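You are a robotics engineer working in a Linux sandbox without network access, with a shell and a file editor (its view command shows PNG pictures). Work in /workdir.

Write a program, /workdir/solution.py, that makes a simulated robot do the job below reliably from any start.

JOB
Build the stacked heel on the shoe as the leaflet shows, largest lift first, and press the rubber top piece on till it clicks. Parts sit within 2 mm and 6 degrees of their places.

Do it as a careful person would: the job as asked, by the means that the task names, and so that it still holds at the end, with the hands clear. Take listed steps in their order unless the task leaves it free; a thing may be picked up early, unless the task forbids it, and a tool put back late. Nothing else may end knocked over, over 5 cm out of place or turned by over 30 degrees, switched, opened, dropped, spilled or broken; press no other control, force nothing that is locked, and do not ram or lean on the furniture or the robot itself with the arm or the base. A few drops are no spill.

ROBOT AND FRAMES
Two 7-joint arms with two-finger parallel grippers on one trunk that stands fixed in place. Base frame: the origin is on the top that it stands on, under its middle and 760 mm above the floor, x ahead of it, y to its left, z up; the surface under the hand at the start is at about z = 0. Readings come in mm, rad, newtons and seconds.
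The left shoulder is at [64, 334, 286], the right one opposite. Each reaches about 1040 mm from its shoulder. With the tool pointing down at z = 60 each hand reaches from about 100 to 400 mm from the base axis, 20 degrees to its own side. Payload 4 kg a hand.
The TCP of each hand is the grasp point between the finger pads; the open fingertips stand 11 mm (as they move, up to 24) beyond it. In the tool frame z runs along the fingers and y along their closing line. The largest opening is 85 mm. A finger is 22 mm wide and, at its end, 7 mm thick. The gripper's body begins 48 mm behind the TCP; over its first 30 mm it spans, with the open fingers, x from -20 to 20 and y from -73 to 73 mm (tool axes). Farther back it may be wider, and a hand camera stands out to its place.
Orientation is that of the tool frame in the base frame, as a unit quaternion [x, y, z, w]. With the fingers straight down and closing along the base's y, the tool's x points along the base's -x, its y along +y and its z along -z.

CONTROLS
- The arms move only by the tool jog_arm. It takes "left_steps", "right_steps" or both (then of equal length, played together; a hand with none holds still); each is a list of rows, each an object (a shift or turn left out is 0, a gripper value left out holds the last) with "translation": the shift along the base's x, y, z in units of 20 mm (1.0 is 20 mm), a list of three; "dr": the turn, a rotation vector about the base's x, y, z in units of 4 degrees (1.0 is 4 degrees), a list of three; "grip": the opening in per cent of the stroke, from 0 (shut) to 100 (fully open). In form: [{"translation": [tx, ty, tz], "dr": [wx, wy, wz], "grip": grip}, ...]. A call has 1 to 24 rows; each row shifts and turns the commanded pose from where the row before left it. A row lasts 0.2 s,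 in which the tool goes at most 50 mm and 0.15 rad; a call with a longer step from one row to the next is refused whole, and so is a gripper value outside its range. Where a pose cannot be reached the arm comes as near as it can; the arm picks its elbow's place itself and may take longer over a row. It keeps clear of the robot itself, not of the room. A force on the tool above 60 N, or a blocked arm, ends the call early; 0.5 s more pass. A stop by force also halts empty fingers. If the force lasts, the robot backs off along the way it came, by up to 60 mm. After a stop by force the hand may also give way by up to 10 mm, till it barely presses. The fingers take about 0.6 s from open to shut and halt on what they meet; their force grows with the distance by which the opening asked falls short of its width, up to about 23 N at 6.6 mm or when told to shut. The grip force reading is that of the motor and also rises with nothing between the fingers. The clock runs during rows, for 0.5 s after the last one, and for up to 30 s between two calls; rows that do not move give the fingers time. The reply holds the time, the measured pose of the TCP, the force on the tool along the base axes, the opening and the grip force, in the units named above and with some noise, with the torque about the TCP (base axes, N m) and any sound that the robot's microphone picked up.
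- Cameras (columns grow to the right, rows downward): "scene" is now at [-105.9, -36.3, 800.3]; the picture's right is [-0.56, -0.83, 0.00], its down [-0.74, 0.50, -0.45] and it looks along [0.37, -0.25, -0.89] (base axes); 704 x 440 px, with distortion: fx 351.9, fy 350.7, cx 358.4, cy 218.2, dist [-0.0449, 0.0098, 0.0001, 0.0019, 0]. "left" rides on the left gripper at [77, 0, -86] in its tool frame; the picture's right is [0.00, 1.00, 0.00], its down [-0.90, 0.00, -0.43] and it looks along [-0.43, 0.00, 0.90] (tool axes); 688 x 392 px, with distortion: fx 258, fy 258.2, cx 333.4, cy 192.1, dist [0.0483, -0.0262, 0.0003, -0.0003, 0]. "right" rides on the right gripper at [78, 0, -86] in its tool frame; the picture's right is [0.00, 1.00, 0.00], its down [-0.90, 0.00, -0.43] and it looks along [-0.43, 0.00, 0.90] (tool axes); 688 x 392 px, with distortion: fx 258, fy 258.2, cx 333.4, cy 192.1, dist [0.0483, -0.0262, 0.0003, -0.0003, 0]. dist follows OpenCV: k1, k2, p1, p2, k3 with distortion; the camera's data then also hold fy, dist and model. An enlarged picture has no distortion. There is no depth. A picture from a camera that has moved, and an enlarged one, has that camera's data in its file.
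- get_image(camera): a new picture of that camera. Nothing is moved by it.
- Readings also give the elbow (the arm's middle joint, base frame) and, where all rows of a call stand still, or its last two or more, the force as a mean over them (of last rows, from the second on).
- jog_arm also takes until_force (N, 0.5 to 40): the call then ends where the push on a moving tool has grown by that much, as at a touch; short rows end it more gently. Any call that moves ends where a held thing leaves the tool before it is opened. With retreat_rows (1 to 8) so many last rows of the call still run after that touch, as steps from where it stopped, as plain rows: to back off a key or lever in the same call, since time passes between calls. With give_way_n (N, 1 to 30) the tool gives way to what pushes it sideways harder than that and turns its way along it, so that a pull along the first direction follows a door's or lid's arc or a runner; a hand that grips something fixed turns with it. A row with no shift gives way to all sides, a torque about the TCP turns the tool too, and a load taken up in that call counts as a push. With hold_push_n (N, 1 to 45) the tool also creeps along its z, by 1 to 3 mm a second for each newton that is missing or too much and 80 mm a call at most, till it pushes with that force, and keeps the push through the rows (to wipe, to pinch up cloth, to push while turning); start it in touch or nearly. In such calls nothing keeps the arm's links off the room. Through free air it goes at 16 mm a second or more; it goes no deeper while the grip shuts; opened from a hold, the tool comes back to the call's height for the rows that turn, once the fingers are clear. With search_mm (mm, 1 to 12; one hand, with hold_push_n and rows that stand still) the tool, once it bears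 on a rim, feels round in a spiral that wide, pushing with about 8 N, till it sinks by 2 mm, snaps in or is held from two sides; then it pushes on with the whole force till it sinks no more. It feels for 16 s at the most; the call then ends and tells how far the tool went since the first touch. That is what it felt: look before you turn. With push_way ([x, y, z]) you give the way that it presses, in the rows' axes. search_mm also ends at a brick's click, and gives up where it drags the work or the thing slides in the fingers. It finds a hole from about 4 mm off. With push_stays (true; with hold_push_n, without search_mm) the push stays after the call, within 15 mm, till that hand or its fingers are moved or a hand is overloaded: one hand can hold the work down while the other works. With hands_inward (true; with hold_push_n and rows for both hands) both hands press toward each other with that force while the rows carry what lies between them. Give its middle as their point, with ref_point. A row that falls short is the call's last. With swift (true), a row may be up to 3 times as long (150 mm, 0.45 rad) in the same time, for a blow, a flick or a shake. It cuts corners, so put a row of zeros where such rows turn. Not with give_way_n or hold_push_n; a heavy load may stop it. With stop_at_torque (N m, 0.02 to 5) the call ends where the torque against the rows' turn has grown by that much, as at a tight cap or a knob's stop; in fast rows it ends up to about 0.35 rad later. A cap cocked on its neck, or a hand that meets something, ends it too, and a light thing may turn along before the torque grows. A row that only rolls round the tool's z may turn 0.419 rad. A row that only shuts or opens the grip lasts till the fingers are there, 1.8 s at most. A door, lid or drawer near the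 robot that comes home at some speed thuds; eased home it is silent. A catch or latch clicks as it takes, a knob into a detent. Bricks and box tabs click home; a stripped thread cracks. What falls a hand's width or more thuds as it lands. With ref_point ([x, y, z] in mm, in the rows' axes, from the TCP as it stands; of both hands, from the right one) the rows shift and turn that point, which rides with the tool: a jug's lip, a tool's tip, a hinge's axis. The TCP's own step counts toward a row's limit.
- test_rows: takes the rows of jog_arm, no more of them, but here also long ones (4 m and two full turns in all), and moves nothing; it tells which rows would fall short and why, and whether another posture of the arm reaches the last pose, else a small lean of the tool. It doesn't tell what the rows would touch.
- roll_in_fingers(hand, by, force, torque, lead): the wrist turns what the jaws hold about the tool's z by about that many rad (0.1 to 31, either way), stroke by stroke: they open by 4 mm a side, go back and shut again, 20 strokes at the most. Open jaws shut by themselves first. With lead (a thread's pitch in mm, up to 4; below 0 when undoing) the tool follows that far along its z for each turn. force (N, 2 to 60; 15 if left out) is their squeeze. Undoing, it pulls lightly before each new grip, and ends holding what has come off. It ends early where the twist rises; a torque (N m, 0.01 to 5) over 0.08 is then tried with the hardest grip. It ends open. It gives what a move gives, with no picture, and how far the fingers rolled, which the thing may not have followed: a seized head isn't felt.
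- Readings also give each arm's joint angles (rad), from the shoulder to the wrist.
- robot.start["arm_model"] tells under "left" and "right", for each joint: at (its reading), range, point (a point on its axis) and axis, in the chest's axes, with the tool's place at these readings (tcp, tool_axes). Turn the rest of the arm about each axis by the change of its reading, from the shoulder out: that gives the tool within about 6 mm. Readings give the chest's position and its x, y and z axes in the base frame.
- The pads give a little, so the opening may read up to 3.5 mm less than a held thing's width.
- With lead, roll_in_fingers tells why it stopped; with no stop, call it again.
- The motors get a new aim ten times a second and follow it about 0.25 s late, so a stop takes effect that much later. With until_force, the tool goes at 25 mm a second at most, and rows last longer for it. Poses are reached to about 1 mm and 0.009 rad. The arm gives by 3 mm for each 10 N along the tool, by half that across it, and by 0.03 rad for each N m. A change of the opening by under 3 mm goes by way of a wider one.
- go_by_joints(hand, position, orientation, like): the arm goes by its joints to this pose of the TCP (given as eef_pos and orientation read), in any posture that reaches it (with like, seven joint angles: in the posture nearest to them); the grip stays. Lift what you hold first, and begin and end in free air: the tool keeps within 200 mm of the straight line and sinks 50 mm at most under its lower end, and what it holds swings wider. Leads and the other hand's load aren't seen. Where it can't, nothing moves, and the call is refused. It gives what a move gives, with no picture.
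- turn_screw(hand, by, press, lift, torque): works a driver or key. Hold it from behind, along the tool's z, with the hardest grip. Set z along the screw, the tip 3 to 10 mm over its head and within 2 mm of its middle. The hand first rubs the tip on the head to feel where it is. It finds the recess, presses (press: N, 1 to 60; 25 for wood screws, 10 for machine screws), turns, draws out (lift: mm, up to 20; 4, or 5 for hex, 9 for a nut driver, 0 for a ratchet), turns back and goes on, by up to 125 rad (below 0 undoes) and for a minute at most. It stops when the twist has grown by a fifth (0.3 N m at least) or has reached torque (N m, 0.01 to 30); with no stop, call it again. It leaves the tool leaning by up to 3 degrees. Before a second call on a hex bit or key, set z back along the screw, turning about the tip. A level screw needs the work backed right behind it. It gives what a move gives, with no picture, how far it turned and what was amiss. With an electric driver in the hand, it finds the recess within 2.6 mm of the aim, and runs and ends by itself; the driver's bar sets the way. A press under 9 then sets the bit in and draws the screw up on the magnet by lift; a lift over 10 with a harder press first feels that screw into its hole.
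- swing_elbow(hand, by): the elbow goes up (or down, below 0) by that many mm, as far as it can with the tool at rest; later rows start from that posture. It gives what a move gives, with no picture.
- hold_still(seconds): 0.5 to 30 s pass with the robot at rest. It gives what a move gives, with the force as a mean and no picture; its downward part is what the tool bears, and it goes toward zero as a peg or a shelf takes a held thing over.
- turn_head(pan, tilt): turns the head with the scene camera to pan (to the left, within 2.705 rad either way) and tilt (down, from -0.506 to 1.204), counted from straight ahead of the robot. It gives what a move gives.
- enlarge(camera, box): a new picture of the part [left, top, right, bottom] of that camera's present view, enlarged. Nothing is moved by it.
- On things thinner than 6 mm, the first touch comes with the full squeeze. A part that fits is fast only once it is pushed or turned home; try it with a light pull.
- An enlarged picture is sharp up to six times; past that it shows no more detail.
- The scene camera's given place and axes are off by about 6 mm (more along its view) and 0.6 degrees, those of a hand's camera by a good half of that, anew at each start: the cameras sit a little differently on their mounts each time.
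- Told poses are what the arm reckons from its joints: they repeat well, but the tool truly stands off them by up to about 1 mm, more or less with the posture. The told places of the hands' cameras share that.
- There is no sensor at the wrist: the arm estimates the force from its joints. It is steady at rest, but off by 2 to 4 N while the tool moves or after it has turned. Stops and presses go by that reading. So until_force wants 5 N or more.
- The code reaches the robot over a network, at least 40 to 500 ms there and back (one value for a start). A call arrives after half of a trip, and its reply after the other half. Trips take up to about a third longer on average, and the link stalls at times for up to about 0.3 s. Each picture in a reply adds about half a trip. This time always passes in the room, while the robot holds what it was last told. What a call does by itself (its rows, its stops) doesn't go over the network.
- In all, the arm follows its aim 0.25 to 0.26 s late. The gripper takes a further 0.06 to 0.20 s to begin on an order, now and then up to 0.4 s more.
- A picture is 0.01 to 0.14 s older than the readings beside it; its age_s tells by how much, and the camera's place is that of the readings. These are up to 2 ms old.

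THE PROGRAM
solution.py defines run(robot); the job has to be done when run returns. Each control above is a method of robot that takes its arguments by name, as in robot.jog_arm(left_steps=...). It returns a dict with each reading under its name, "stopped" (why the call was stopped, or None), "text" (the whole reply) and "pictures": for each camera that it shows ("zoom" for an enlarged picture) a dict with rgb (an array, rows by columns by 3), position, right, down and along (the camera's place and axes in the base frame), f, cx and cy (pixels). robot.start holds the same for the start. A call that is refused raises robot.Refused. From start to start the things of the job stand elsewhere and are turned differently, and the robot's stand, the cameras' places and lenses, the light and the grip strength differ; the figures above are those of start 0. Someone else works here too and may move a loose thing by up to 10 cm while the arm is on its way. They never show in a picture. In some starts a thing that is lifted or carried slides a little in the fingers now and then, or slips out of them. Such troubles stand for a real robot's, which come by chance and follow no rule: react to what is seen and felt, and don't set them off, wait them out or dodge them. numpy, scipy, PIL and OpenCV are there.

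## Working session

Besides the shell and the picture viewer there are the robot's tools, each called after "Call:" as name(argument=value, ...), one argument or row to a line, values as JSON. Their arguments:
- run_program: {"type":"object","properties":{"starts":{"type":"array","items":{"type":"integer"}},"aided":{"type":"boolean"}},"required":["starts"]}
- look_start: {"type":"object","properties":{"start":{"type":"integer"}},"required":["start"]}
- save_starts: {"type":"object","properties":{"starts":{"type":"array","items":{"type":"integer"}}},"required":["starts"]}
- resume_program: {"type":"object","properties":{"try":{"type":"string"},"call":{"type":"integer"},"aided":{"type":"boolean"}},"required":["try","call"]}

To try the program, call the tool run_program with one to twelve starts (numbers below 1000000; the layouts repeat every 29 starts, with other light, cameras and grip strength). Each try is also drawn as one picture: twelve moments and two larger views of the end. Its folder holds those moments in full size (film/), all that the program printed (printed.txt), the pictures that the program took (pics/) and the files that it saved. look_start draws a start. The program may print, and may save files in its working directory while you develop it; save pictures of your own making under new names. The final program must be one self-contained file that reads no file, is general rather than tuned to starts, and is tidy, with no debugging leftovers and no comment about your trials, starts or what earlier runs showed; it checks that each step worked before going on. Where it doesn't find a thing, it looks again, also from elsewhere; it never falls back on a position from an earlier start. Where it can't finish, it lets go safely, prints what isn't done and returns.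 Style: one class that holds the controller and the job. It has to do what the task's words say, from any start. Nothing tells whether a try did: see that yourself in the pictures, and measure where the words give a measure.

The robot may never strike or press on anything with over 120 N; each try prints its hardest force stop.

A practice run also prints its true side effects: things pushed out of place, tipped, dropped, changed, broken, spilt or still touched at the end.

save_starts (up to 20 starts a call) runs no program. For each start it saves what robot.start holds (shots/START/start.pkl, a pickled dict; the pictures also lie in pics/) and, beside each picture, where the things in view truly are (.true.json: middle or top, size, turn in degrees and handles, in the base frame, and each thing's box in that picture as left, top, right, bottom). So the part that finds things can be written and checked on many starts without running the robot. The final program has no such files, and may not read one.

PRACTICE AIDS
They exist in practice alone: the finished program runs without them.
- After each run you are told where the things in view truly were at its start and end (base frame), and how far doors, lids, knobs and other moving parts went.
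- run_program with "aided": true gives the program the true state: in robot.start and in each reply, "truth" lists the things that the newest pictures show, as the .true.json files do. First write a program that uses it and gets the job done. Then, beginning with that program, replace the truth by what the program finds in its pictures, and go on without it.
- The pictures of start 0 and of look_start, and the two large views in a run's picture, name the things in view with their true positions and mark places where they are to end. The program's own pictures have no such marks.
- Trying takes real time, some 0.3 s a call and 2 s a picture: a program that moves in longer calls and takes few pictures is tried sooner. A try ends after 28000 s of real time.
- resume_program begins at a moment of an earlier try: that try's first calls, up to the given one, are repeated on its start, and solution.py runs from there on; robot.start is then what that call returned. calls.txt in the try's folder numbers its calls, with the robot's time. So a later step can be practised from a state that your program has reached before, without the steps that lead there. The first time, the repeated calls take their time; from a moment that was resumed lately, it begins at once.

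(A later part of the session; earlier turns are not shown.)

```bash
cd /workdir; mkdir -p dev; cat > dev/mont.py <<'E'
import sys,cv2,numpy as np
def mont(files,out,cols,scale=1.0):
    ims=[]
    for f in files:
        im=cv2.imread(f) if isinstance(f,str) else f
        im=cv2.resize(im,None,fx=scale,fy=scale,interpolation=cv2.INTER_AREA if scale<1 else cv2.INTER_CUBIC)
        if isinstance(f,str): cv2.putText(im,f[-40:],(3,14),0,0.45,(0,255,255),1)
        ims.append(im)
    h=max(i.shape[0] for i in ims);w=max(i.shape[1] for i in ims)
    rows=(len(ims)+cols-1)//cols
    M=np.zeros((rows*h,cols*w,3),np.uint8)
    for k,i in enumerate(ims):
        M[k//cols*h:k//cols*h+i.shape[0],k%cols*w:k%cols*w+i.shape[1]]=i
    cv2.imwrite(out,M)
if __name__=='__main__':
    mont(sys.argv[4:],sys.argv[1],int(sys.argv[2]),float(sys.argv[3]))
E
python3 dev/mont.py dev/m1.png 3 0.9 shots/{0,1,2,3,4,5,6,7,8}/pics/000_scene.png
python3 dev/mont.py dev/m2.png 3 0.9 shots/{9,10,11,12,13,14,15,16,17}/pics/000_scene.png
python3 dev/mont.py dev/m3.png 3 0.9 shots/{18,19,20,21,22,23,24,25,26,27,28,29}/pics/000_scene.png
python3 - <<'E'
import json,pickle
for s in range(32):
    T={}
    for c in ['scene','left','right']:
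        for t in json.load(open(f'shots/{s}/pics/000_{c}.true.json'))['things']:
            T[(t['name'],tuple(t['centre']))]=t
    d=pickle.load(open(f'shots/{s}/start.pkl','rb'))
    print(s,d['left_eef_pos'],d['right_eef_pos'],d['head pan, tilt'],d['chest position'])
    for k,t in T.items(): print('    ',t['name'],t['centre'],t['size'],t['yaw'],t['tilt'],{a:b for a,b in t.items() if a not in ('name','centre','size','yaw','tilt','box','foot_top_z')} or '')
E
```

```text
0 [451.2, -87.8, 307.5] [64.6, -802.0, 303.9] [-0.592, 1.107] [0.2, -0.1, 285.7]
     large brown heel lift [146.0, -118.0, 23.0] [57.0, 58.0, 6.0] -102.0 0 
     large beige heel lift [140.0, -604.0, 23.0] [54.0, 55.0, 6.0] -115.0 0 
     large red heel lift [166.0, -30.0, 23.0] [52.0, 54.0, 6.0] -102.0 0 
     small brown heel lift [217.0, -442.0, 23.0] [49.0, 52.0, 6.0] -115.0 0 
     small beige heel lift [131.0, -206.0, 23.0] [47.0, 50.0, 6.0] -102.0 0 
     small red heel lift [181.0, -524.0, 23.0] [44.0, 48.0, 6.0] -115.0 0 
     rubber top piece [326.0, -499.0, 24.0] [41.0, 46.0, 7.0] -87.0 0 
     leaflet [423.0, -57.0, 133.0] [420.0, 193.0, 265.0] -98.0 0 
     lift board [179.0, -523.0, 10.0] [250.0, 70.0, 20.0] -115.0 0 
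     lift board [149.0, -118.0, 10.0] [250.0, 70.0, 20.0] -102.0 0 
1 [460.0, -14.0, 400.4] [61.7, -676.3, 373.0] [-0.66, 1.073] [0.0, 0.1, 285.8]
     large brown heel lift [180.0, -151.0, 23.0] [57.0, 58.0, 6.0] -93.0 0 
     large beige heel lift [111.0, -628.0, 23.0] [54.0, 55.0, 6.0] -90.0 0 
     large red heel lift [187.0, -61.0, 23.0] [52.0, 54.0, 6.0] -93.0 0 
     small brown heel lift [112.0, -448.0, 23.0] [49.0, 52.0, 6.0] -90.0 0 
     small beige heel lift [179.0, -241.0, 23.0] [47.0, 50.0, 6.0] -93.0 0 
     small red heel lift [114.0, -538.0, 23.0] [44.0, 48.0, 6.0] -90.0 0 
     rubber top piece [249.0, -603.0, 24.0] [41.0, 46.0, 7.0] -76.0 0 
     leaflet [453.0, -77.0, 133.0] [420.0, 193.0, 265.0] -107.0 0 
     lift board [112.0, -538.0, 10.0] [250.0, 70.0, 20.0] -90.0 0 
     top piece block [248.0, -603.0, 10.0] [70.0, 70.0, 20.0] -76.0 0 
2 [455.7, -51.6, 374.1] [62.4, -677.0, 315.5] [-0.963, 1.063] [0.1, -0.0, 285.8]
     large brown heel lift [217.0, -149.0, 23.0] [57.0, 58.0, 6.0] -119.0 0 
     large beige heel lift [138.0, -616.0, 23.0] [54.0, 55.0, 6.0] -70.0 0 
     large red heel lift [262.0, -71.0, 23.0] [52.0, 54.0, 6.0] -119.0 0 
     small brown heel lift [78.0, -446.0, 23.0] [49.0, 52.0, 6.0] -70.0 0 
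     small beige heel lift [177.0, -230.0, 23.0] [47.0, 50.0, 6.0] -119.0 0 
     small red heel lift [110.0, -530.0, 23.0] [44.0, 48.0, 6.0] -70.0 0 
     rubber top piece [391.0, -489.0, 24.0] [41.0, 46.0, 7.0] -80.0 0 
     leaflet [461.0, -130.0, 133.0] [420.0, 193.0, 265.0] -81.0 0 
     lift board [108.0, -531.0, 10.0] [250.0, 70.0, 20.0] -70.0 0 
     lift board [219.0, -151.0, 10.0] [250.0, 70.0, 20.0] -119.0 0 
3 [453.0, -78.6, 371.3] [64.4, -801.4, 307.0] [-0.836, 1.201] [0.1, 0.1, 285.8]
     large brown heel lift [188.0, -130.0, 23.0] [57.0, 58.0, 6.0] -116.0 0 
     large beige heel lift [221.0, -608.0, 23.0] [54.0, 55.0, 6.0] -58.0 0 
     large red heel lift [229.0, -50.0, 23.0] [52.0, 54.0, 6.0] -116.0 0 
     small brown heel lift [126.0, -455.0, 23.0] [49.0, 52.0, 6.0] -58.0 0 
     small beige heel lift [152.0, -213.0, 23.0] [47.0, 50.0, 6.0] -116.0 0 
     small red heel lift [176.0, -530.0, 23.0] [44.0, 48.0, 6.0] -58.0 0 
     rubber top piece [372.0, -557.0, 24.0] [41.0, 46.0, 7.0] -115.0 0 
     leaflet [451.0, -55.0, 133.0] [420.0, 193.0, 265.0] -100.0 0 
     lift board [174.0, -531.0, 10.0] [250.0, 70.0, 20.0] -58.0 0 
4 [459.4, -28.5, 365.2] [62.0, -676.7, 340.7] [-0.859, 1.018] [0.0, 0.1, 285.7]
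     large brown heel lift [166.0, -115.0, 23.0] [57.0, 58.0, 6.0] -120.0 0 
     large beige heel lift [130.0, -632.0, 23.0] [54.0, 55.0, 6.0] -95.0 0 
     large red heel lift [212.0, -38.0, 23.0] [52.0, 54.0, 6.0] -120.0 0 
     small brown heel lift [148.0, -453.0, 23.0] [49.0, 52.0, 6.0] -95.0 0 
     small beige heel lift [124.0, -195.0, 23.0] [47.0, 50.0, 6.0] -120.0 0 
     small red heel lift [142.0, -543.0, 23.0] [44.0, 48.0, 6.0] -95.0 0 
     rubber top piece [404.0, -565.0, 24.0] [41.0, 46.0, 7.0] -123.0 0 
     leaflet [419.0, 17.0, 133.0] [420.0, 193.0, 265.0] -89.0 0 
     lift board [140.0, -542.0, 10.0] [250.0, 70.0, 20.0] -95.0 0 
5 [540.3, -58.6, 298.3] [64.4, -801.0, 295.4] [-0.834, 1.145] [0.1, -0.2, 285.8]
     large brown heel lift [204.0, -188.0, 23.0] [57.0, 58.0, 6.0] -79.0 0 
     large beige heel lift [192.0, -683.0, 23.0] [54.0, 55.0, 6.0] -72.0 0 
     large red heel lift [190.0, -100.0, 23.0] [52.0, 54.0, 6.0] -79.0 0 
     small brown heel lift [139.0, -511.0, 23.0] [49.0, 52.0, 6.0] -72.0 0 
     small beige heel lift [225.0, -276.0, 23.0] [47.0, 50.0, 6.0] -79.0 0 
     small red heel lift [169.0, -596.0, 23.0] [44.0, 48.0, 6.0] -72.0 0 
     rubber top piece [379.0, -652.0, 24.0] [41.0, 46.0, 7.0] -110.0 0 
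     leaflet [530.0, -246.0, 133.0] [420.0, 193.0, 265.0] -81.0 0 
     lift board [167.0, -597.0, 10.0] [250.0, 70.0, 20.0] -72.0 0 
6 [538.4, -77.0, 319.3] [61.8, -675.7, 330.7] [-0.63, 1.054] [0.0, 0.1, 285.9]
     large brown heel lift [172.0, -93.0, 23.0] [57.0, 58.0, 6.0] -100.0 0 
     large beige heel lift [231.0, -608.0, 23.0] [54.0, 55.0, 6.0] -65.0 0 
     large red heel lift [189.0, -5.0, 23.0] [52.0, 54.0, 6.0] -100.0 0 
     small brown heel lift [156.0, -445.0, 23.0] [49.0, 52.0, 6.0] -65.0 0 
     small beige heel lift [160.0, -183.0, 23.0] [47.0, 50.0, 6.0] -100.0 0 
     small red heel lift [196.0, -525.0, 23.0] [44.0, 48.0, 6.0] -65.0 0 
     rubber top piece [433.0, -517.0, 24.0] [41.0, 46.0, 7.0] -73.0 0 
     leaflet [447.0, -12.0, 133.0] [420.0, 193.0, 265.0] -75.0 0 
     lift board [194.0, -526.0, 10.0] [250.0, 70.0, 20.0] -65.0 0 
7 [459.1, -20.5, 367.6] [62.2, -676.7, 335.7] [-1.1, 1.082] [0.0, -0.1, 285.9]
     large brown heel lift [170.0, -137.0, 23.0] [57.0, 58.0, 6.0] -112.0 0 
     large beige heel lift [186.0, -634.0, 23.0] [54.0, 55.0, 6.0] -92.0 0 
     large red heel lift [206.0, -55.0, 23.0] [52.0, 54.0, 6.0] -112.0 0 
     small brown heel lift [194.0, -454.0, 23.0] [49.0, 52.0, 6.0] -92.0 0 
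     small beige heel lift [140.0, -222.0, 23.0] [47.0, 50.0, 6.0] -112.0 0 
     small red heel lift [193.0, -544.0, 23.0] [44.0, 48.0, 6.0] -92.0 0 
     rubber top piece [321.0, -520.0, 24.0] [41.0, 46.0, 7.0] -100.0 0 
     leaflet [478.0, -17.0, 133.0] [420.0, 193.0, 265.0] -80.0 0 
     lift board [191.0, -544.0, 10.0] [250.0, 70.0, 20.0] -92.0 0 
     top piece block [320.0, -520.0, 10.0] [70.0, 70.0, 20.0] -100.0 0 
8 [543.4, -7.8, 320.2] [64.9, -802.0, 305.0] [-0.618, 1.107] [0.1, 0.2, 285.9]
     large brown heel lift [197.0, -100.0, 23.0] [57.0, 58.0, 6.0] -74.0 0 
     large beige heel lift [200.0, -634.0, 23.0] [54.0, 55.0, 6.0] -78.0 0 
     large red heel lift [174.0, -13.0, 23.0] [52.0, 54.0, 6.0] -74.0 0 
     small brown heel lift [164.0, -458.0, 23.0] [49.0, 52.0, 6.0] -78.0 0 
     small beige heel lift [225.0, -186.0, 23.0] [47.0, 50.0, 6.0] -74.0 0 
     small red heel lift [185.0, -546.0, 23.0] [44.0, 48.0, 6.0] -78.0 0 
     rubber top piece [470.0, -461.0, 24.0] [41.0, 46.0, 7.0] -123.0 0 
     leaflet [481.0, -63.0, 133.0] [420.0, 193.0, 265.0] -101.0 0 
     lift board [183.0, -546.0, 10.0] [250.0, 70.0, 20.0] -78.0 0 
9 [543.5, -8.6, 307.6] [62.0, -676.9, 355.9] [-0.782, 1.171] [0.1, 0.0, 286.0]
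     large brown heel lift [192.0, -81.0, 23.0] [57.0, 58.0, 6.0] -74.0 0 
     large beige heel lift [168.0, -623.0, 23.0] [54.0, 55.0, 6.0] -68.0 0 
     large red heel lift [169.0, 6.0, 23.0] [52.0, 54.0, 6.0] -74.0 0 
     small brown heel lift [103.0, -455.0, 23.0] [49.0, 52.0, 6.0] -68.0 0 
     small beige heel lift [222.0, -166.0, 23.0] [47.0, 50.0, 6.0] -74.0 0 
     small red heel lift [138.0, -538.0, 23.0] [44.0, 48.0, 6.0] -68.0 0 
     rubber top piece [429.0, -494.0, 24.0] [41.0, 46.0, 7.0] -67.0 0 
     leaflet [444.0, -45.0, 133.0] [420.0, 193.0, 265.0] -103.0 0 
     lift board [136.0, -539.0, 10.0] [250.0, 70.0, 20.0] -68.0 0 
10 [457.9, -42.0, 399.8] [62.3, -677.2, 312.3] [-0.564, 1.052] [-0.1, -0.0, 285.7]
     large brown heel lift [178.0, -176.0, 23.0] [57.0, 58.0, 6.0] -99.0 0 
     large beige heel lift [110.0, -631.0, 23.0] [54.0, 55.0, 6.0] -93.0 0 
     large red heel lift [194.0, -87.0, 23.0] [52.0, 54.0, 6.0] -99.0 0 
     small brown heel lift [121.0, -451.0, 23.0] [49.0, 52.0, 6.0] -93.0 0 
     small beige heel lift [168.0, -266.0, 23.0] [47.0, 50.0, 6.0] -99.0 0 
     small red heel lift [118.0, -541.0, 23.0] [44.0, 48.0, 6.0] -93.0 0 
     rubber top piece [258.0, -603.0, 24.0] [41.0, 46.0, 7.0] -113.0 0 
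     leaflet [486.0, -110.0, 133.0] [420.0, 193.0, 265.0] -79.0 0 
     lift board [116.0, -541.0, 10.0] [250.0, 70.0, 20.0] -93.0 0 
     top piece block [257.0, -603.0, 10.0] [70.0, 70.0, 20.0] -113.0 0 
11 [370.0, -70.3, 353.0] [62.1, -676.3, 396.3] [-0.49, 1.009] [-0.1, 0.1, 286.0]
     large brown heel lift [229.0, -65.0, 23.0] [57.0, 58.0, 6.0] -93.0 0 
     large beige heel lift [114.0, -608.0, 23.0] [54.0, 55.0, 6.0] -98.0 0 
     large red heel lift [236.0, 25.0, 23.0] [52.0, 54.0, 6.0] -93.0 0 
     small brown heel lift [140.0, -430.0, 23.0] [49.0, 52.0, 6.0] -98.0 0 
     small beige heel lift [229.0, -155.0, 23.0] [47.0, 50.0, 6.0] -93.0 0 
     small red heel lift [130.0, -519.0, 23.0] [44.0, 48.0, 6.0] -98.0 0 
     rubber top piece [270.0, -500.0, 24.0] [41.0, 46.0, 7.0] -107.0 0 
     leaflet [434.0, -6.0, 133.0] [420.0, 193.0, 265.0] -83.0 0 
     lift board [232.0, -65.0, 10.0] [250.0, 70.0, 20.0] -93.0 0 
     lift board [128.0, -519.0, 10.0] [250.0, 70.0, 20.0] -98.0 0 
12 [543.5, -5.1, 335.8] [166.7, -662.2, 323.3] [-0.667, 0.995] [-0.0, 0.1, 285.8]
     large brown heel lift [234.0, -67.0, 23.0] [57.0, 58.0, 6.0] -61.0 0 
     large beige heel lift [179.0, -584.0, 23.0] [54.0, 55.0, 6.0] -92.0 0 
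     large red heel lift [192.0, 13.0, 23.0] [52.0, 54.0, 6.0] -61.0 0 
     small brown heel lift [188.0, -404.0, 23.0] [49.0, 52.0, 6.0] -92.0 0 
     small beige heel lift [281.0, -144.0, 23.0] [47.0, 50.0, 6.0] -61.0 0 
     small red heel lift [187.0, -494.0, 23.0] [44.0, 48.0, 6.0] -92.0 0 
     rubber top piece [395.0, -415.0, 24.0] [41.0, 46.0, 7.0] -116.0 0 
     leaflet [496.0, -22.0, 133.0] [420.0, 193.0, 265.0] -87.0 0 
     lift board [185.0, -494.0, 10.0] [250.0, 70.0, 20.0] -92.0 0 
13 [541.3, -46.2, 309.6] [61.7, -674.6, 386.3] [-0.67, 1.058] [0.0, -0.1, 286.0]
     large brown heel lift [180.0, -84.0, 23.0] [57.0, 58.0, 6.0] -109.0 0 
     large beige heel lift [187.0, -625.0, 23.0] [54.0, 55.0, 6.0] -94.0 0 
     large red heel lift [211.0, 1.0, 23.0] [52.0, 54.0, 6.0] -109.0 0 
     small brown heel lift [201.0, -445.0, 23.0] [49.0, 52.0, 6.0] -94.0 0 
     small beige heel lift [154.0, -170.0, 23.0] [47.0, 50.0, 6.0] -109.0 0 
     small red heel lift [196.0, -535.0, 23.0] [44.0, 48.0, 6.0] -94.0 0 
     rubber top piece [345.0, -547.0, 24.0] [41.0, 46.0, 7.0] -75.0 0 
     leaflet [519.0, -165.0, 133.0] [420.0, 193.0, 265.0] -89.0 0 
     lift board [194.0, -535.0, 10.0] [250.0, 70.0, 20.0] -94.0 0 
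14 [459.8, -7.2, 399.4] [61.8, -676.1, 323.2] [-0.763, 0.958] [-0.1, -0.0, 285.9]
     large brown heel lift [229.0, -242.0, 23.0] [57.0, 58.0, 6.0] -70.0 0 
     large beige heel lift [152.0, -741.0, 23.0] [54.0, 55.0, 6.0] -63.0 0 
     large red heel lift [200.0, -157.0, 23.0] [52.0, 54.0, 6.0] -70.0 0 
     small brown heel lift [71.0, -580.0, 23.0] [49.0, 52.0, 6.0] -63.0 0 
     small beige heel lift [264.0, -325.0, 23.0] [47.0, 50.0, 6.0] -70.0 0 
     small red heel lift [114.0, -659.0, 23.0] [44.0, 48.0, 6.0] -63.0 0 
     rubber top piece [322.0, -662.0, 24.0] [41.0, 46.0, 7.0] -108.0 0 
     lift board [112.0, -660.0, 10.0] [250.0, 70.0, 20.0] -63.0 0 
     leaflet [495.0, -210.0, 133.0] [420.0, 193.0, 265.0] -99.0 0 
     top piece block [321.0, -662.0, 10.0] [70.0, 70.0, 20.0] -108.0 0 
15 [537.0, -82.9, 307.3] [424.3, -461.4, 367.3] [-0.344, 1.075] [-0.1, 0.0, 285.6]
     large brown heel lift [257.0, -12.0, 23.0] [57.0, 58.0, 6.0] -94.0 0 
     large beige heel lift [202.0, -590.0, 23.0] [54.0, 55.0, 6.0] -89.0 0 
     large red heel lift [265.0, 78.0, 23.0] [52.0, 54.0, 6.0] -94.0 0 
     small brown heel lift [200.0, -410.0, 23.0] [49.0, 52.0, 6.0] -89.0 0 
     small beige heel lift [254.0, -102.0, 23.0] [47.0, 50.0, 6.0] -94.0 0 
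     small red heel lift [204.0, -500.0, 23.0] [44.0, 48.0, 6.0] -89.0 0 
     rubber top piece [400.0, -399.0, 24.0] [41.0, 46.0, 7.0] -95.0 0 
     leaflet [440.0, 27.0, 133.0] [420.0, 193.0, 265.0] -89.0 0 
     top piece block [399.0, -399.0, 10.0] [70.0, 70.0, 20.0] -95.0 0 
     lift board [260.0, -12.0, 10.0] [250.0, 70.0, 20.0] -94.0 0 
     lift board [202.0, -500.0, 10.0] [250.0, 70.0, 20.0] -89.0 0 
16 [543.2, -5.2, 289.8] [61.8, -676.2, 394.9] [-0.846, 1.136] [-0.1, 0.0, 285.8]
     large brown heel lift [247.0, -90.0, 23.0] [57.0, 58.0, 6.0] -92.0 0 
     large beige heel lift [113.0, -603.0, 23.0] [54.0, 55.0, 6.0] -95.0 0 
     large red heel lift [252.0, 0.0, 23.0] [52.0, 54.0, 6.0] -92.0 0 
     small brown heel lift [131.0, -424.0, 23.0] [49.0, 52.0, 6.0] -95.0 0 
     small beige heel lift [247.0, -180.0, 23.0] [47.0, 50.0, 6.0] -92.0 0 
     small red heel lift [125.0, -514.0, 23.0] [44.0, 48.0, 6.0] -95.0 0 
     rubber top piece [386.0, -507.0, 24.0] [41.0, 46.0, 7.0] -91.0 0 
     leaflet [527.0, -82.0, 133.0] [420.0, 193.0, 265.0] -102.0 0 
     lift board [249.0, -90.0, 10.0] [250.0, 70.0, 20.0] -92.0 0 
     lift board [123.0, -514.0, 10.0] [250.0, 70.0, 20.0] -95.0 0 
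17 [459.3, -13.7, 396.2] [62.0, -676.6, 335.9] [-0.956, 1.063] [-0.0, 0.2, 285.7]
     large brown heel lift [146.0, -136.0, 23.0] [57.0, 58.0, 6.0] -106.0 0 
     large beige heel lift [139.0, -619.0, 23.0] [54.0, 55.0, 6.0] -105.0 0 
     large red heel lift [173.0, -50.0, 23.0] [52.0, 54.0, 6.0] -106.0 0 
     small brown heel lift [187.0, -446.0, 23.0] [49.0, 52.0, 6.0] -105.0 0 
     small beige heel lift [124.0, -223.0, 23.0] [47.0, 50.0, 6.0] -106.0 0 
     small red heel lift [166.0, -533.0, 23.0] [44.0, 48.0, 6.0] -105.0 0 
     rubber top piece [432.0, -526.0, 24.0] [41.0, 46.0, 7.0] -119.0 0 
     leaflet [451.0, 3.0, 133.0] [420.0, 193.0, 265.0] -105.0 0 
     lift board [164.0, -533.0, 10.0] [250.0, 70.0, 20.0] -105.0 0 
18 [539.3, -66.3, 296.6] [61.8, -676.6, 339.9] [-0.815, 1.1] [-0.1, -0.0, 285.8]
     large brown heel lift [197.0, -106.0, 23.0] [57.0, 58.0, 6.0] -108.0 0 
     large beige heel lift [95.0, -631.0, 23.0] [54.0, 55.0, 6.0] -93.0 0 
     large red heel lift [226.0, -21.0, 23.0] [52.0, 54.0, 6.0] -108.0 0 
     small brown heel lift [105.0, -451.0, 23.0] [49.0, 52.0, 6.0] -93.0 0 
     small beige heel lift [173.0, -193.0, 23.0] [47.0, 50.0, 6.0] -108.0 0 
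     small red heel lift [103.0, -541.0, 23.0] [44.0, 48.0, 6.0] -93.0 0 
     rubber top piece [361.0, -550.0, 24.0] [41.0, 46.0, 7.0] -85.0 0 
     leaflet [479.0, -136.0, 133.0] [420.0, 193.0, 265.0] -89.0 0 
     lift board [101.0, -541.0, 10.0] [250.0, 70.0, 20.0] -93.0 0 
     lift board [200.0, -107.0, 10.0] [250.0, 70.0, 20.0] -108.0 0 
19 [458.9, -23.5, 399.4] [62.0, -676.4, 327.4] [-0.71, 1.115] [0.2, 0.1, 285.7]
     large brown heel lift [202.0, -176.0, 23.0] [57.0, 58.0, 6.0] -108.0 0 
     large beige heel lift [133.0, -616.0, 23.0] [54.0, 55.0, 6.0] -71.0 0 
     large red heel lift [231.0, -91.0, 23.0] [52.0, 54.0, 6.0] -108.0 0 
     small brown heel lift [77.0, -446.0, 23.0] [49.0, 52.0, 6.0] -71.0 0 
     small beige heel lift [178.0, -263.0, 23.0] [47.0, 50.0, 6.0] -108.0 0 
     small red heel lift [108.0, -530.0, 23.0] [44.0, 48.0, 6.0] -71.0 0 
     rubber top piece [332.0, -612.0, 24.0] [41.0, 46.0, 7.0] -127.0 0 
     lift board [106.0, -531.0, 10.0] [250.0, 70.0, 20.0] -71.0 0 
     leaflet [504.0, -211.0, 133.0] [420.0, 193.0, 265.0] -95.0 0 
     top piece block [331.0, -611.0, 10.0] [70.0, 70.0, 20.0] -127.0 0 
20 [458.7, -38.7, 399.3] [171.3, -662.0, 386.1] [-0.85, 1.182] [-0.1, 0.1, 285.7]
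     large brown heel lift [199.0, -88.0, 23.0] [57.0, 58.0, 6.0] -75.0 0 
     large beige heel lift [225.0, -619.0, 23.0] [54.0, 55.0, 6.0] -89.0 0 
     large red heel lift [177.0, -1.0, 23.0] [52.0, 54.0, 6.0] -75.0 0 
     small brown heel lift [224.0, -439.0, 23.0] [49.0, 52.0, 6.0] -89.0 0 
     small beige heel lift [226.0, -174.0, 23.0] [47.0, 50.0, 6.0] -75.0 0 
     small red heel lift [227.0, -529.0, 23.0] [44.0, 48.0, 6.0] -89.0 0 
     rubber top piece [446.0, -514.0, 24.0] [41.0, 46.0, 7.0] -95.0 0 
     leaflet [449.0, 12.0, 133.0] [420.0, 193.0, 265.0] -93.0 0 
     lift board [225.0, -529.0, 10.0] [250.0, 70.0, 20.0] -89.0 0 
21 [458.5, -35.7, 361.4] [64.2, -801.2, 304.4] [-0.618, 1.028] [0.2, -0.0, 285.8]
     large brown heel lift [278.0, -166.0, 23.0] [57.0, 58.0, 6.0] -63.0 0 
     large beige heel lift [123.0, -718.0, 23.0] [54.0, 55.0, 6.0] -89.0 0 
     large red heel lift [239.0, -84.0, 23.0] [52.0, 54.0, 6.0] -63.0 0 
     small brown heel lift [123.0, -538.0, 23.0] [49.0, 52.0, 6.0] -89.0 0 
     small beige heel lift [322.0, -244.0, 23.0] [47.0, 50.0, 6.0] -63.0 0 
     small red heel lift [126.0, -628.0, 23.0] [44.0, 48.0, 6.0] -89.0 0 
     rubber top piece [280.0, -590.0, 24.0] [41.0, 46.0, 7.0] -94.0 0 
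     leaflet [552.0, -224.0, 133.0] [420.0, 193.0, 265.0] -88.0 0 
     lift board [124.0, -628.0, 10.0] [250.0, 70.0, 20.0] -89.0 0 
     lift board [281.0, -164.0, 10.0] [250.0, 70.0, 20.0] -63.0 0 
     top piece block [279.0, -590.0, 10.0] [70.0, 70.0, 20.0] -94.0 0 
22 [542.4, -36.9, 310.6] [62.1, -676.0, 370.7] [-1.168, 1.147] [-0.1, 0.0, 285.7]
     large brown heel lift [206.0, -227.0, 23.0] [57.0, 58.0, 6.0] -116.0 0 
     large beige heel lift [215.0, -730.0, 23.0] [54.0, 55.0, 6.0] -71.0 0 
     large red heel lift [248.0, -147.0, 23.0] [52.0, 54.0, 6.0] -116.0 0 
     small brown heel lift [158.0, -559.0, 23.0] [49.0, 52.0, 6.0] -71.0 0 
     small beige heel lift [170.0, -310.0, 23.0] [47.0, 50.0, 6.0] -116.0 0 
     small red heel lift [189.0, -644.0, 23.0] [44.0, 48.0, 6.0] -71.0 0 
     rubber top piece [414.0, -666.0, 24.0] [41.0, 46.0, 7.0] -80.0 0 
     leaflet [553.0, -254.0, 133.0] [420.0, 193.0, 265.0] -81.0 0 
     lift board [187.0, -644.0, 10.0] [250.0, 70.0, 20.0] -71.0 0 
23 [459.1, -20.5, 372.7] [352.5, -540.7, 399.7] [-0.588, 1.031] [-0.2, 0.1, 285.7]
     large brown heel lift [205.0, -149.0, 23.0] [57.0, 58.0, 6.0] -90.0 0 
     large beige heel lift [230.0, -668.0, 23.0] [54.0, 55.0, 6.0] -84.0 0 
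     large red heel lift [207.0, -59.0, 23.0] [52.0, 54.0, 6.0] -90.0 0 
     small brown heel lift [214.0, -489.0, 23.0] [49.0, 52.0, 6.0] -84.0 0 
     small beige heel lift [210.0, -239.0, 23.0] [47.0, 50.0, 6.0] -90.0 0 
     small red heel lift [225.0, -579.0, 23.0] [44.0, 48.0, 6.0] -84.0 0 
     rubber top piece [445.0, -582.0, 24.0] [41.0, 46.0, 7.0] -81.0 0 
     leaflet [407.0, -27.0, 133.0] [420.0, 193.0, 265.0] -91.0 0 
     top piece block [444.0, -582.0, 10.0] [70.0, 70.0, 20.0] -81.0 0 
     lift board [223.0, -579.0, 10.0] [250.0, 70.0, 20.0] -84.0 0 
24 [452.7, -81.3, 344.4] [376.2, -445.4, 391.8] [-0.946, 1.121] [0.1, 0.2, 285.9]
     large brown heel lift [203.0, -98.0, 23.0] [57.0, 58.0, 6.0] -63.0 0 
     large beige heel lift [209.0, -606.0, 23.0] [54.0, 55.0, 6.0] -90.0 0 
     large red heel lift [164.0, -17.0, 23.0] [52.0, 54.0, 6.0] -63.0 0 
     small brown heel lift [210.0, -426.0, 23.0] [49.0, 52.0, 6.0] -90.0 0 
     small beige heel lift [246.0, -177.0, 23.0] [47.0, 50.0, 6.0] -63.0 0 
     small red heel lift [212.0, -516.0, 23.0] [44.0, 48.0, 6.0] -90.0 0 
     rubber top piece [357.0, -508.0, 24.0] [41.0, 46.0, 7.0] -65.0 0 
     leaflet [465.0, -40.0, 133.0] [420.0, 193.0, 265.0] -105.0 0 
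     top piece block [356.0, -508.0, 10.0] [70.0, 70.0, 20.0] -65.0 0 
     lift board [205.0, -97.0, 10.0] [250.0, 70.0, 20.0] -63.0 0 
     lift board [210.0, -516.0, 10.0] [250.0, 70.0, 20.0] -90.0 0 
25 [456.7, -49.3, 399.8] [62.1, -676.6, 340.5] [-1.096, 0.895] [-0.2, -0.1, 285.7]
     large brown heel lift [203.0, -317.0, 23.0] [57.0, 58.0, 6.0] -81.0 0 
     large beige heel lift [134.0, -824.0, 23.0] [54.0, 55.0, 6.0] -113.0 0 
     large red heel lift [191.0, -227.0, 23.0] [52.0, 54.0, 6.0] -81.0 0 
     small brown heel lift [206.0, -659.0, 23.0] [49.0, 52.0, 6.0] -113.0 0 
     small beige heel lift [220.0, -405.0, 23.0] [47.0, 50.0, 6.0] -81.0 0 
     small red heel lift [172.0, -743.0, 23.0] [44.0, 48.0, 6.0] -113.0 0 
     rubber top piece [391.0, -697.0, 24.0] [41.0, 46.0, 7.0] -111.0 0 
     lift board [170.0, -742.0, 10.0] [250.0, 70.0, 20.0] -113.0 0 
     leaflet [518.0, -270.0, 133.0] [420.0, 193.0, 265.0] -104.0 0 
26 [454.7, -68.5, 399.5] [61.8, -676.3, 374.6] [-0.689, 1.026] [0.1, -0.2, 285.8]
     large brown heel lift [185.0, -211.0, 23.0] [57.0, 58.0, 6.0] -107.0 0 
     large beige heel lift [170.0, -713.0, 23.0] [54.0, 55.0, 6.0] -99.0 0 
     large red heel lift [213.0, -125.0, 23.0] [52.0, 54.0, 6.0] -107.0 0 
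     small brown heel lift [201.0, -535.0, 23.0] [49.0, 52.0, 6.0] -99.0 0 
     small beige heel lift [163.0, -298.0, 23.0] [47.0, 50.0, 6.0] -107.0 0 
     small red heel lift [188.0, -625.0, 23.0] [44.0, 48.0, 6.0] -99.0 0 
     rubber top piece [313.0, -584.0, 24.0] [41.0, 46.0, 7.0] -115.0 0 
     leaflet [445.0, -155.0, 133.0] [420.0, 193.0, 265.0] -90.0 0 
     lift board [186.0, -624.0, 10.0] [250.0, 70.0, 20.0] -99.0 0 
27 [453.5, -77.0, 389.8] [398.7, -513.8, 371.2] [-0.668, 1.108] [0.0, -0.1, 285.8]
     large brown heel lift [133.0, -133.0, 23.0] [57.0, 58.0, 6.0] -109.0 0 
     large beige heel lift [198.0, -611.0, 23.0] [54.0, 55.0, 6.0] -94.0 0 
     large red heel lift [164.0, -49.0, 23.0] [52.0, 54.0, 6.0] -109.0 0 
     small brown heel lift [214.0, -431.0, 23.0] [49.0, 52.0, 6.0] -94.0 0 
     small beige heel lift [107.0, -219.0, 23.0] [47.0, 50.0, 6.0] -109.0 0 
     small red heel lift [209.0, -521.0, 23.0] [44.0, 48.0, 6.0] -94.0 0 
     rubber top piece [347.0, -512.0, 24.0] [41.0, 46.0, 7.0] -87.0 0 
     leaflet [403.0, -7.0, 133.0] [420.0, 193.0, 265.0] -88.0 0 
     top piece block [346.0, -512.0, 10.0] [70.0, 70.0, 20.0] -87.0 0 
     lift board [207.0, -521.0, 10.0] [250.0, 70.0, 20.0] -94.0 0 
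28 [459.8, -6.0, 388.5] [62.4, -676.6, 319.7] [-0.543, 1.197] [0.1, 0.0, 286.1]
     large brown heel lift [162.0, -106.0, 23.0] [57.0, 58.0, 6.0] -69.0 0 
     large beige heel lift [166.0, -637.0, 23.0] [54.0, 55.0, 6.0] -80.0 0 
     large red heel lift [132.0, -22.0, 23.0] [52.0, 54.0, 6.0] -69.0 0 
     small brown heel lift [136.0, -460.0, 23.0] [49.0, 52.0, 6.0] -80.0 0 
     small beige heel lift [198.0, -189.0, 23.0] [47.0, 50.0, 6.0] -69.0 0 
     small red heel lift [154.0, -548.0, 23.0] [44.0, 48.0, 6.0] -80.0 0 
     rubber top piece [335.0, -515.0, 24.0] [41.0, 46.0, 7.0] -60.0 0 
     leaflet [413.0, -4.0, 133.0] [420.0, 193.0, 265.0] -91.0 0 
     lift board [152.0, -549.0, 10.0] [250.0, 70.0, 20.0] -80.0 0 
     top piece block [335.0, -516.0, 10.0] [70.0, 70.0, 20.0] -60.0 0 
29 [458.1, -36.4, 399.4] [62.2, -676.9, 320.3] [-0.759, 1.033] [-0.0, -0.0, 286.0]
     large brown heel lift [146.0, -118.0, 23.0] [57.0, 58.0, 6.0] -102.0 0 
     large beige heel lift [140.0, -604.0, 23.0] [54.0, 55.0, 6.0] -115.0 0 
     large red heel lift [166.0, -30.0, 23.0] [52.0, 54.0, 6.0] -102.0 0 
     small brown heel lift [217.0, -442.0, 23.0] [49.0, 52.0, 6.0] -115.0 0 
     small beige heel lift [131.0, -206.0, 23.0] [47.0, 50.0, 6.0] -102.0 0 
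     small red heel lift [181.0, -524.0, 23.0] [44.0, 48.0, 6.0] -115.0 0 
     rubber top piece [326.0, -499.0, 24.0] [41.0, 46.0, 7.0] -87.0 0 
     leaflet [423.0, -57.0, 133.0] [420.0, 193.0, 265.0] -98.0 0 
     lift board [179.0, -523.0, 10.0] [250.0, 70.0, 20.0] -115.0 0 
     top piece block [325.0, -499.0, 10.0] [70.0, 70.0, 20.0] -87.0 0 
30 [451.8, -87.5, 326.5] [64.9, -802.2, 302.3] [-0.728, 1.164] [-0.2, -0.0, 285.8]
     large brown heel lift [180.0, -151.0, 23.0] [57.0, 58.0, 6.0] -93.0 0 
     large beige heel lift [111.0, -628.0, 23.0] [54.0, 55.0, 6.0] -90.0 0 
     large red heel lift [187.0, -61.0, 23.0] [52.0, 54.0, 6.0] -93.0 0 
     small brown heel lift [112.0, -448.0, 23.0] [49.0, 52.0, 6.0] -90.0 0 
     small beige heel lift [179.0, -241.0, 23.0] [47.0, 50.0, 6.0] -93.0 0 
     small red heel lift [114.0, -538.0, 23.0] [44.0, 48.0, 6.0] -90.0 0 
     rubber top piece [249.0, -603.0, 24.0] [41.0, 46.0, 7.0] -76.0 0 
     leaflet [453.0, -77.0, 133.0] [420.0, 193.0, 265.0] -107.0 0 
     lift board [112.0, -538.0, 10.0] [250.0, 70.0, 20.0] -90.0 0 
     top piece block [248.0, -603.0, 10.0] [70.0, 70.0, 20.0] -76.0 0 
     lift board [183.0, -151.0, 10.0] [250.0, 70.0, 20.0] -93.0 0 
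31 [459.5, -19.0, 376.1] [62.5, -676.5, 380.0] [-0.66, 1.023] [0.0, -0.0, 285.8]
     large brown heel lift [217.0, -149.0, 23.0] [57.0, 58.0, 6.0] -119.0 0 
     large beige heel lift [138.0, -616.0, 23.0] [54.0, 55.0, 6.0] -70.0 0 
     large red heel lift [262.0, -71.0, 23.0] [52.0, 54.0, 6.0] -119.0 0 
     small brown heel lift [78.0, -446.0, 23.0] [49.0, 52.0, 6.0] -70.0 0 
     small beige heel lift [177.0, -230.0, 23.0] [47.0, 50.0, 6.0] -119.0 0 
     small red heel lift [110.0, -530.0, 23.0] [44.0, 48.0, 6.0] -70.0 0 
     rubber top piece [391.0, -489.0, 24.0] [41.0, 46.0, 7.0] -80.0 0 
     leaflet [461.0, -130.0, 133.0] [420.0, 193.0, 265.0] -81.0 0 
     lift board [108.0, -531.0, 10.0] [250.0, 70.0, 20.0] -70.0 0 
```

View /workdir/dev/m1.png

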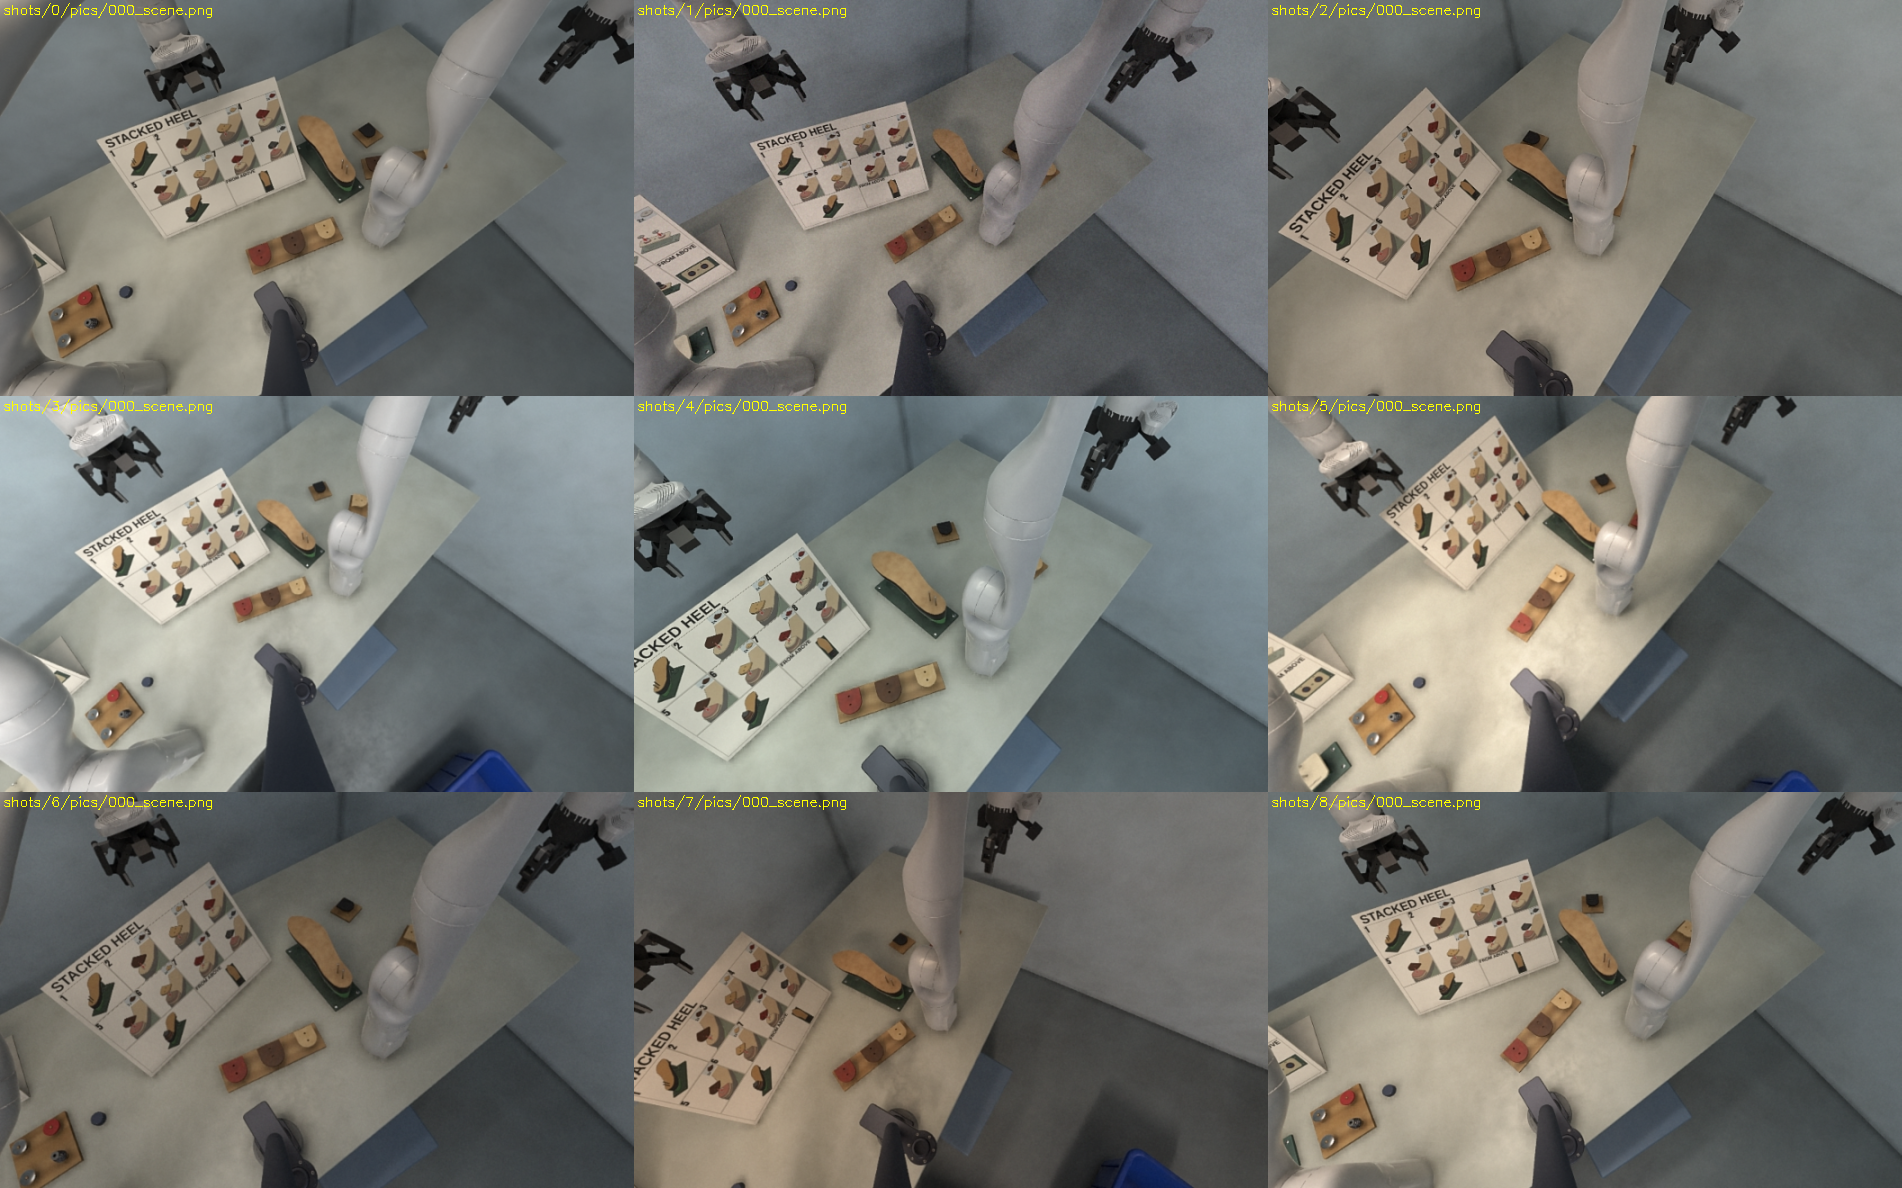

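```bash
cd /workdir; cat > solution.py <<'E'
import numpy as np, pickle
from scipy.spatial.transform import Rotation as Rot
def run(robot):
    print(robot.start.get('truth'))
    r=robot.enlarge(camera='scene',box=[107,85,345,266])
    print(r['text']); print({k:(v if k!='rgb' else v.shape) for k,v in r['pictures']['zoom'].items()})
    robot.enlarge(camera='scene',box=[170,110,320,200])
    robot.enlarge(camera='scene',box=[190,150,340,260])
    robot.enlarge(camera='scene',box=[320,120,440,230])
    robot.enlarge(camera='scene',box=[270,230,390,310])
    robot.enlarge(camera='right',box=[430,130,600,250])
    robot.enlarge(camera='right',box=[560,180,688,350])
    r=robot.jog_arm(right_steps=[{'translation':[2,0,0]}]*5+[{'translation':[1,2,0]}]*6)
    print(r['text']); print(list(r.keys()), list(r['pictures'].keys()))
    r=robot.test_rows(right_steps=[{'translation':[0,5,0]},{'translation':[-8,5,-8]}])
    print(r['text']); print(list(r.keys()))
    r=robot.get_image(camera='right')
    print(r['text']); print(list(r.keys()), list(r['pictures'].keys()))
    r=robot.get_image(camera='scene')
E
```

```text
(no output)
```

Call:
run_program(
  starts=[0],
  aided=true,
)

```text
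start 0: the program ran to its end; ended at 8 s after 11 calls; force stops 0; side effects: none; picture: runs/003_start0/film.png
truly, at the start (base frame, mm): large brown heel lift middle [146.0, -118.0, 23.0], turned -102.0 degrees; large beige heel lift middle [140.0, -604.0, 23.0], turned -115.0 degrees; large red heel lift middle [166.0, -30.0, 23.0], turned -102.0 degrees; small brown heel lift middle [217.0, -442.0, 23.0], turned -115.0 degrees; small beige heel lift middle [131.0, -206.0, 23.0], turned -102.0 degrees; small red heel lift middle [181.0, -524.0, 23.0], turned -115.0 degrees; rubber top piece middle [326.0, -499.0, 24.0], turned -87.0 degrees; leaflet middle [423.0, -57.0, 133.0], turned -98.0 degrees; lift board middle [179.0, -523.0, 10.0], turned -115.0 degrees; lift board middle [149.0, -118.0, 10.0], turned -102.0 degrees
truly, at the end (base frame, mm): large brown heel lift middle [146.0, -118.0, 23.0], turned -102.0 degrees; large beige heel lift middle [140.0, -604.0, 23.0], turned -115.0 degrees; large red heel lift middle [166.0, -30.0, 23.0], turned -102.0 degrees; small brown heel lift middle [217.0, -442.0, 23.0], turned -115.0 degrees; small beige heel lift middle [131.0, -206.0, 23.0], turned -102.0 degrees; small red heel lift middle [181.0, -524.0, 23.0], turned -115.0 degrees; rubber top piece middle [326.0, -499.0, 24.0], turned -87.0 degrees; leaflet middle [423.0, -57.0, 133.0], turned -98.0 degrees; top piece block middle [325.0, -499.0, 10.0], turned -87.0 degrees; lift board middle [179.0, -523.0, 10.0], turned -115.0 degrees; lift board middle [149.0, -118.0, 10.0], turned -102.0 degrees
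3.0], 'size': [47.0, 50.0, 6.0], 'yaw': -102.0, 'tilt': 0, 'foot_top_z': [20.0, 26.0]}, {'name': 'small red heel lift', 'centre': [181.0, -524.0, 23.0], 'size': [44.0, 48.0, 6.0], 'yaw': -115.0, 'tilt': 0, 'foot_top_z': [20.0, 26.0]}, {'name': 'rubber top piece', 'centre': [326.0, -499.0, 24.0], 'size': [41.0, 46.0, 7.0], 'yaw': -87.0, 'tilt': 0, 'foot_top_z': [20.0, 27.0]}, {'name': 'leaflet', 'centre': [423.0, -57.0, 133.0], 'size': [420.0, 193.0, 265.0], 'yaw': -98.0, 'tilt': 0, 'foot_top_z': [0.0, 265.0]}, {'name': 'lift board', 'centre': [179.0, -523.0, 10.0], 'size': [250.0, 70.0, 20.0], 'yaw': -115.0, 'tilt': 0, 'foot_top_z': [0.0, 20.0]}, {'name': 'lift board', 'centre': [149.0, -118.0, 10.0], 'size': [250.0, 70.0, 20.0], 'yaw': -102.0, 'tilt': 0, 'foot_top_z': [0.0, 20.0]}]
2.36 times; it has an f, cx and cy of its own
{'position': array([-105.9,  -36.3,  800.3]), 'right': array([-0.5576, -0.8301,  0.    ]), 'down': array([-0.7424,  0.4987, -0.4474]), 'along': array([ 0.3714, -0.2495, -0.8943]), 'f': 831.5, 'cx': 674.4, 'cy': 325.3, 'age_s': 0.128, 'rgb': (442, 704, 3)}
time_s: 6.4
left_eef_pos: [451.2, -87.8, 307.6]
left_orientation: [0.0, 1.0, 0.0, 0.0]
left_contact_force: [0.6, -0.6, 1.8]
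left_ft_torque: [-0.03, 0.22, -0.14]
left_width: 85.2
left_grip_force: 0.1
left_joint angles: [0.757, 0.667, -0.136, 0.909, 0.084, 1.569, 2.278]
left_elbow: [252.0, 156.0, 617.2]
right_eef_pos: [384.3, -562.4, 303.0]
right_orientation: [0.0, 1.0, 0.0, 0.0]
right_contact_force: [-0.3, -0.4, -0.4]
right_ft_torque: [0.1, 0.15, 0.09]
right_width: 85.2
right_grip_force: 0.0
right_joint angles: [-0.367, 0.229, 0.33, 1.618, -0.077, 1.306, -2.435]
right_elbow: [149.1, -370.0, 695.1]
right joints allow a turn about the tool's z of: [0.698, -5.76]
chest position: [0.2, -0.1, 285.7]
chest axes: [[1.0, 0.0, 0.0], [0.0, 1.0, 0.0], [0.0, 0.0, 1.0]]
head pan, tilt: [-0.592, 1.107]
['stopped', 'text', 'time_s', 'left_eef_pos', 'left_orientation', 'left_contact_force', 'left_ft_torque', 'left_width', 'left_grip_force', 'left_joint angles', 'left_elbow', 'right_eef_pos', 'right_orientation', 'right_contact_force', 'right_ft_torque', 'right_width', 'right_grip_force', 'right_joint angles', 'right_elbow', "right joints allow a turn about the tool's z of", 'chest position', 'chest axes', 'head pan, tilt', 'truth', 'pictures'] []
every row is in reach
['stopped', 'text', 'every row is in reach', 'truth', 'pictures']
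taken
['stopped', 'text', 'taken', 'truth', 'pictures'] ['right']
```

```bash
cd /workdir; ls runs/003_start0 runs/003_start0/*/; cat runs/003_start0/calls.txt | cut -c1-200; python3 dev/mont.py dev/m1.png 2 1.2 $(ls runs/003_start0/pics/*zoom*.png | head -6)
```

```text
runs/003_start0:
calls.txt
film
film.png
pics
printed.txt
solution.py

runs/003_start0/film/:
00_0s.png
01_0s.png
02_6s.png
03_6s.png
04_6s.png
05_6s.png
06_7s.png
07_7s.png
08_7s.png
09_7s.png
10_8s.png
11_8s.png

runs/003_start0/pics/:
000_left.json
000_left.png
000_right.json
000_right.png
000_scene.json
000_scene.png
001_zoom.json
001_zoom.png
002_zoom.json
002_zoom.png
003_zoom.json
003_zoom.png
004_zoom.json
004_zoom.png
005_zoom.json
005_zoom.png
006_zoom.json
006_zoom.png
007_zoom.json
007_zoom.png
011_right.json
011_right.png
012_scene.json
012_scene.png
1 0.2 s enlarge
2 0.6 s enlarge
3 1.0 s enlarge
4 1.4 s enlarge
5 1.8 s enlarge
6 2.2 s enlarge
7 2.6 s enlarge
8 6.4 s jog_arm
9 6.7 s test_rows
10 6.9 s get_image
11 7.3 s get_image
```

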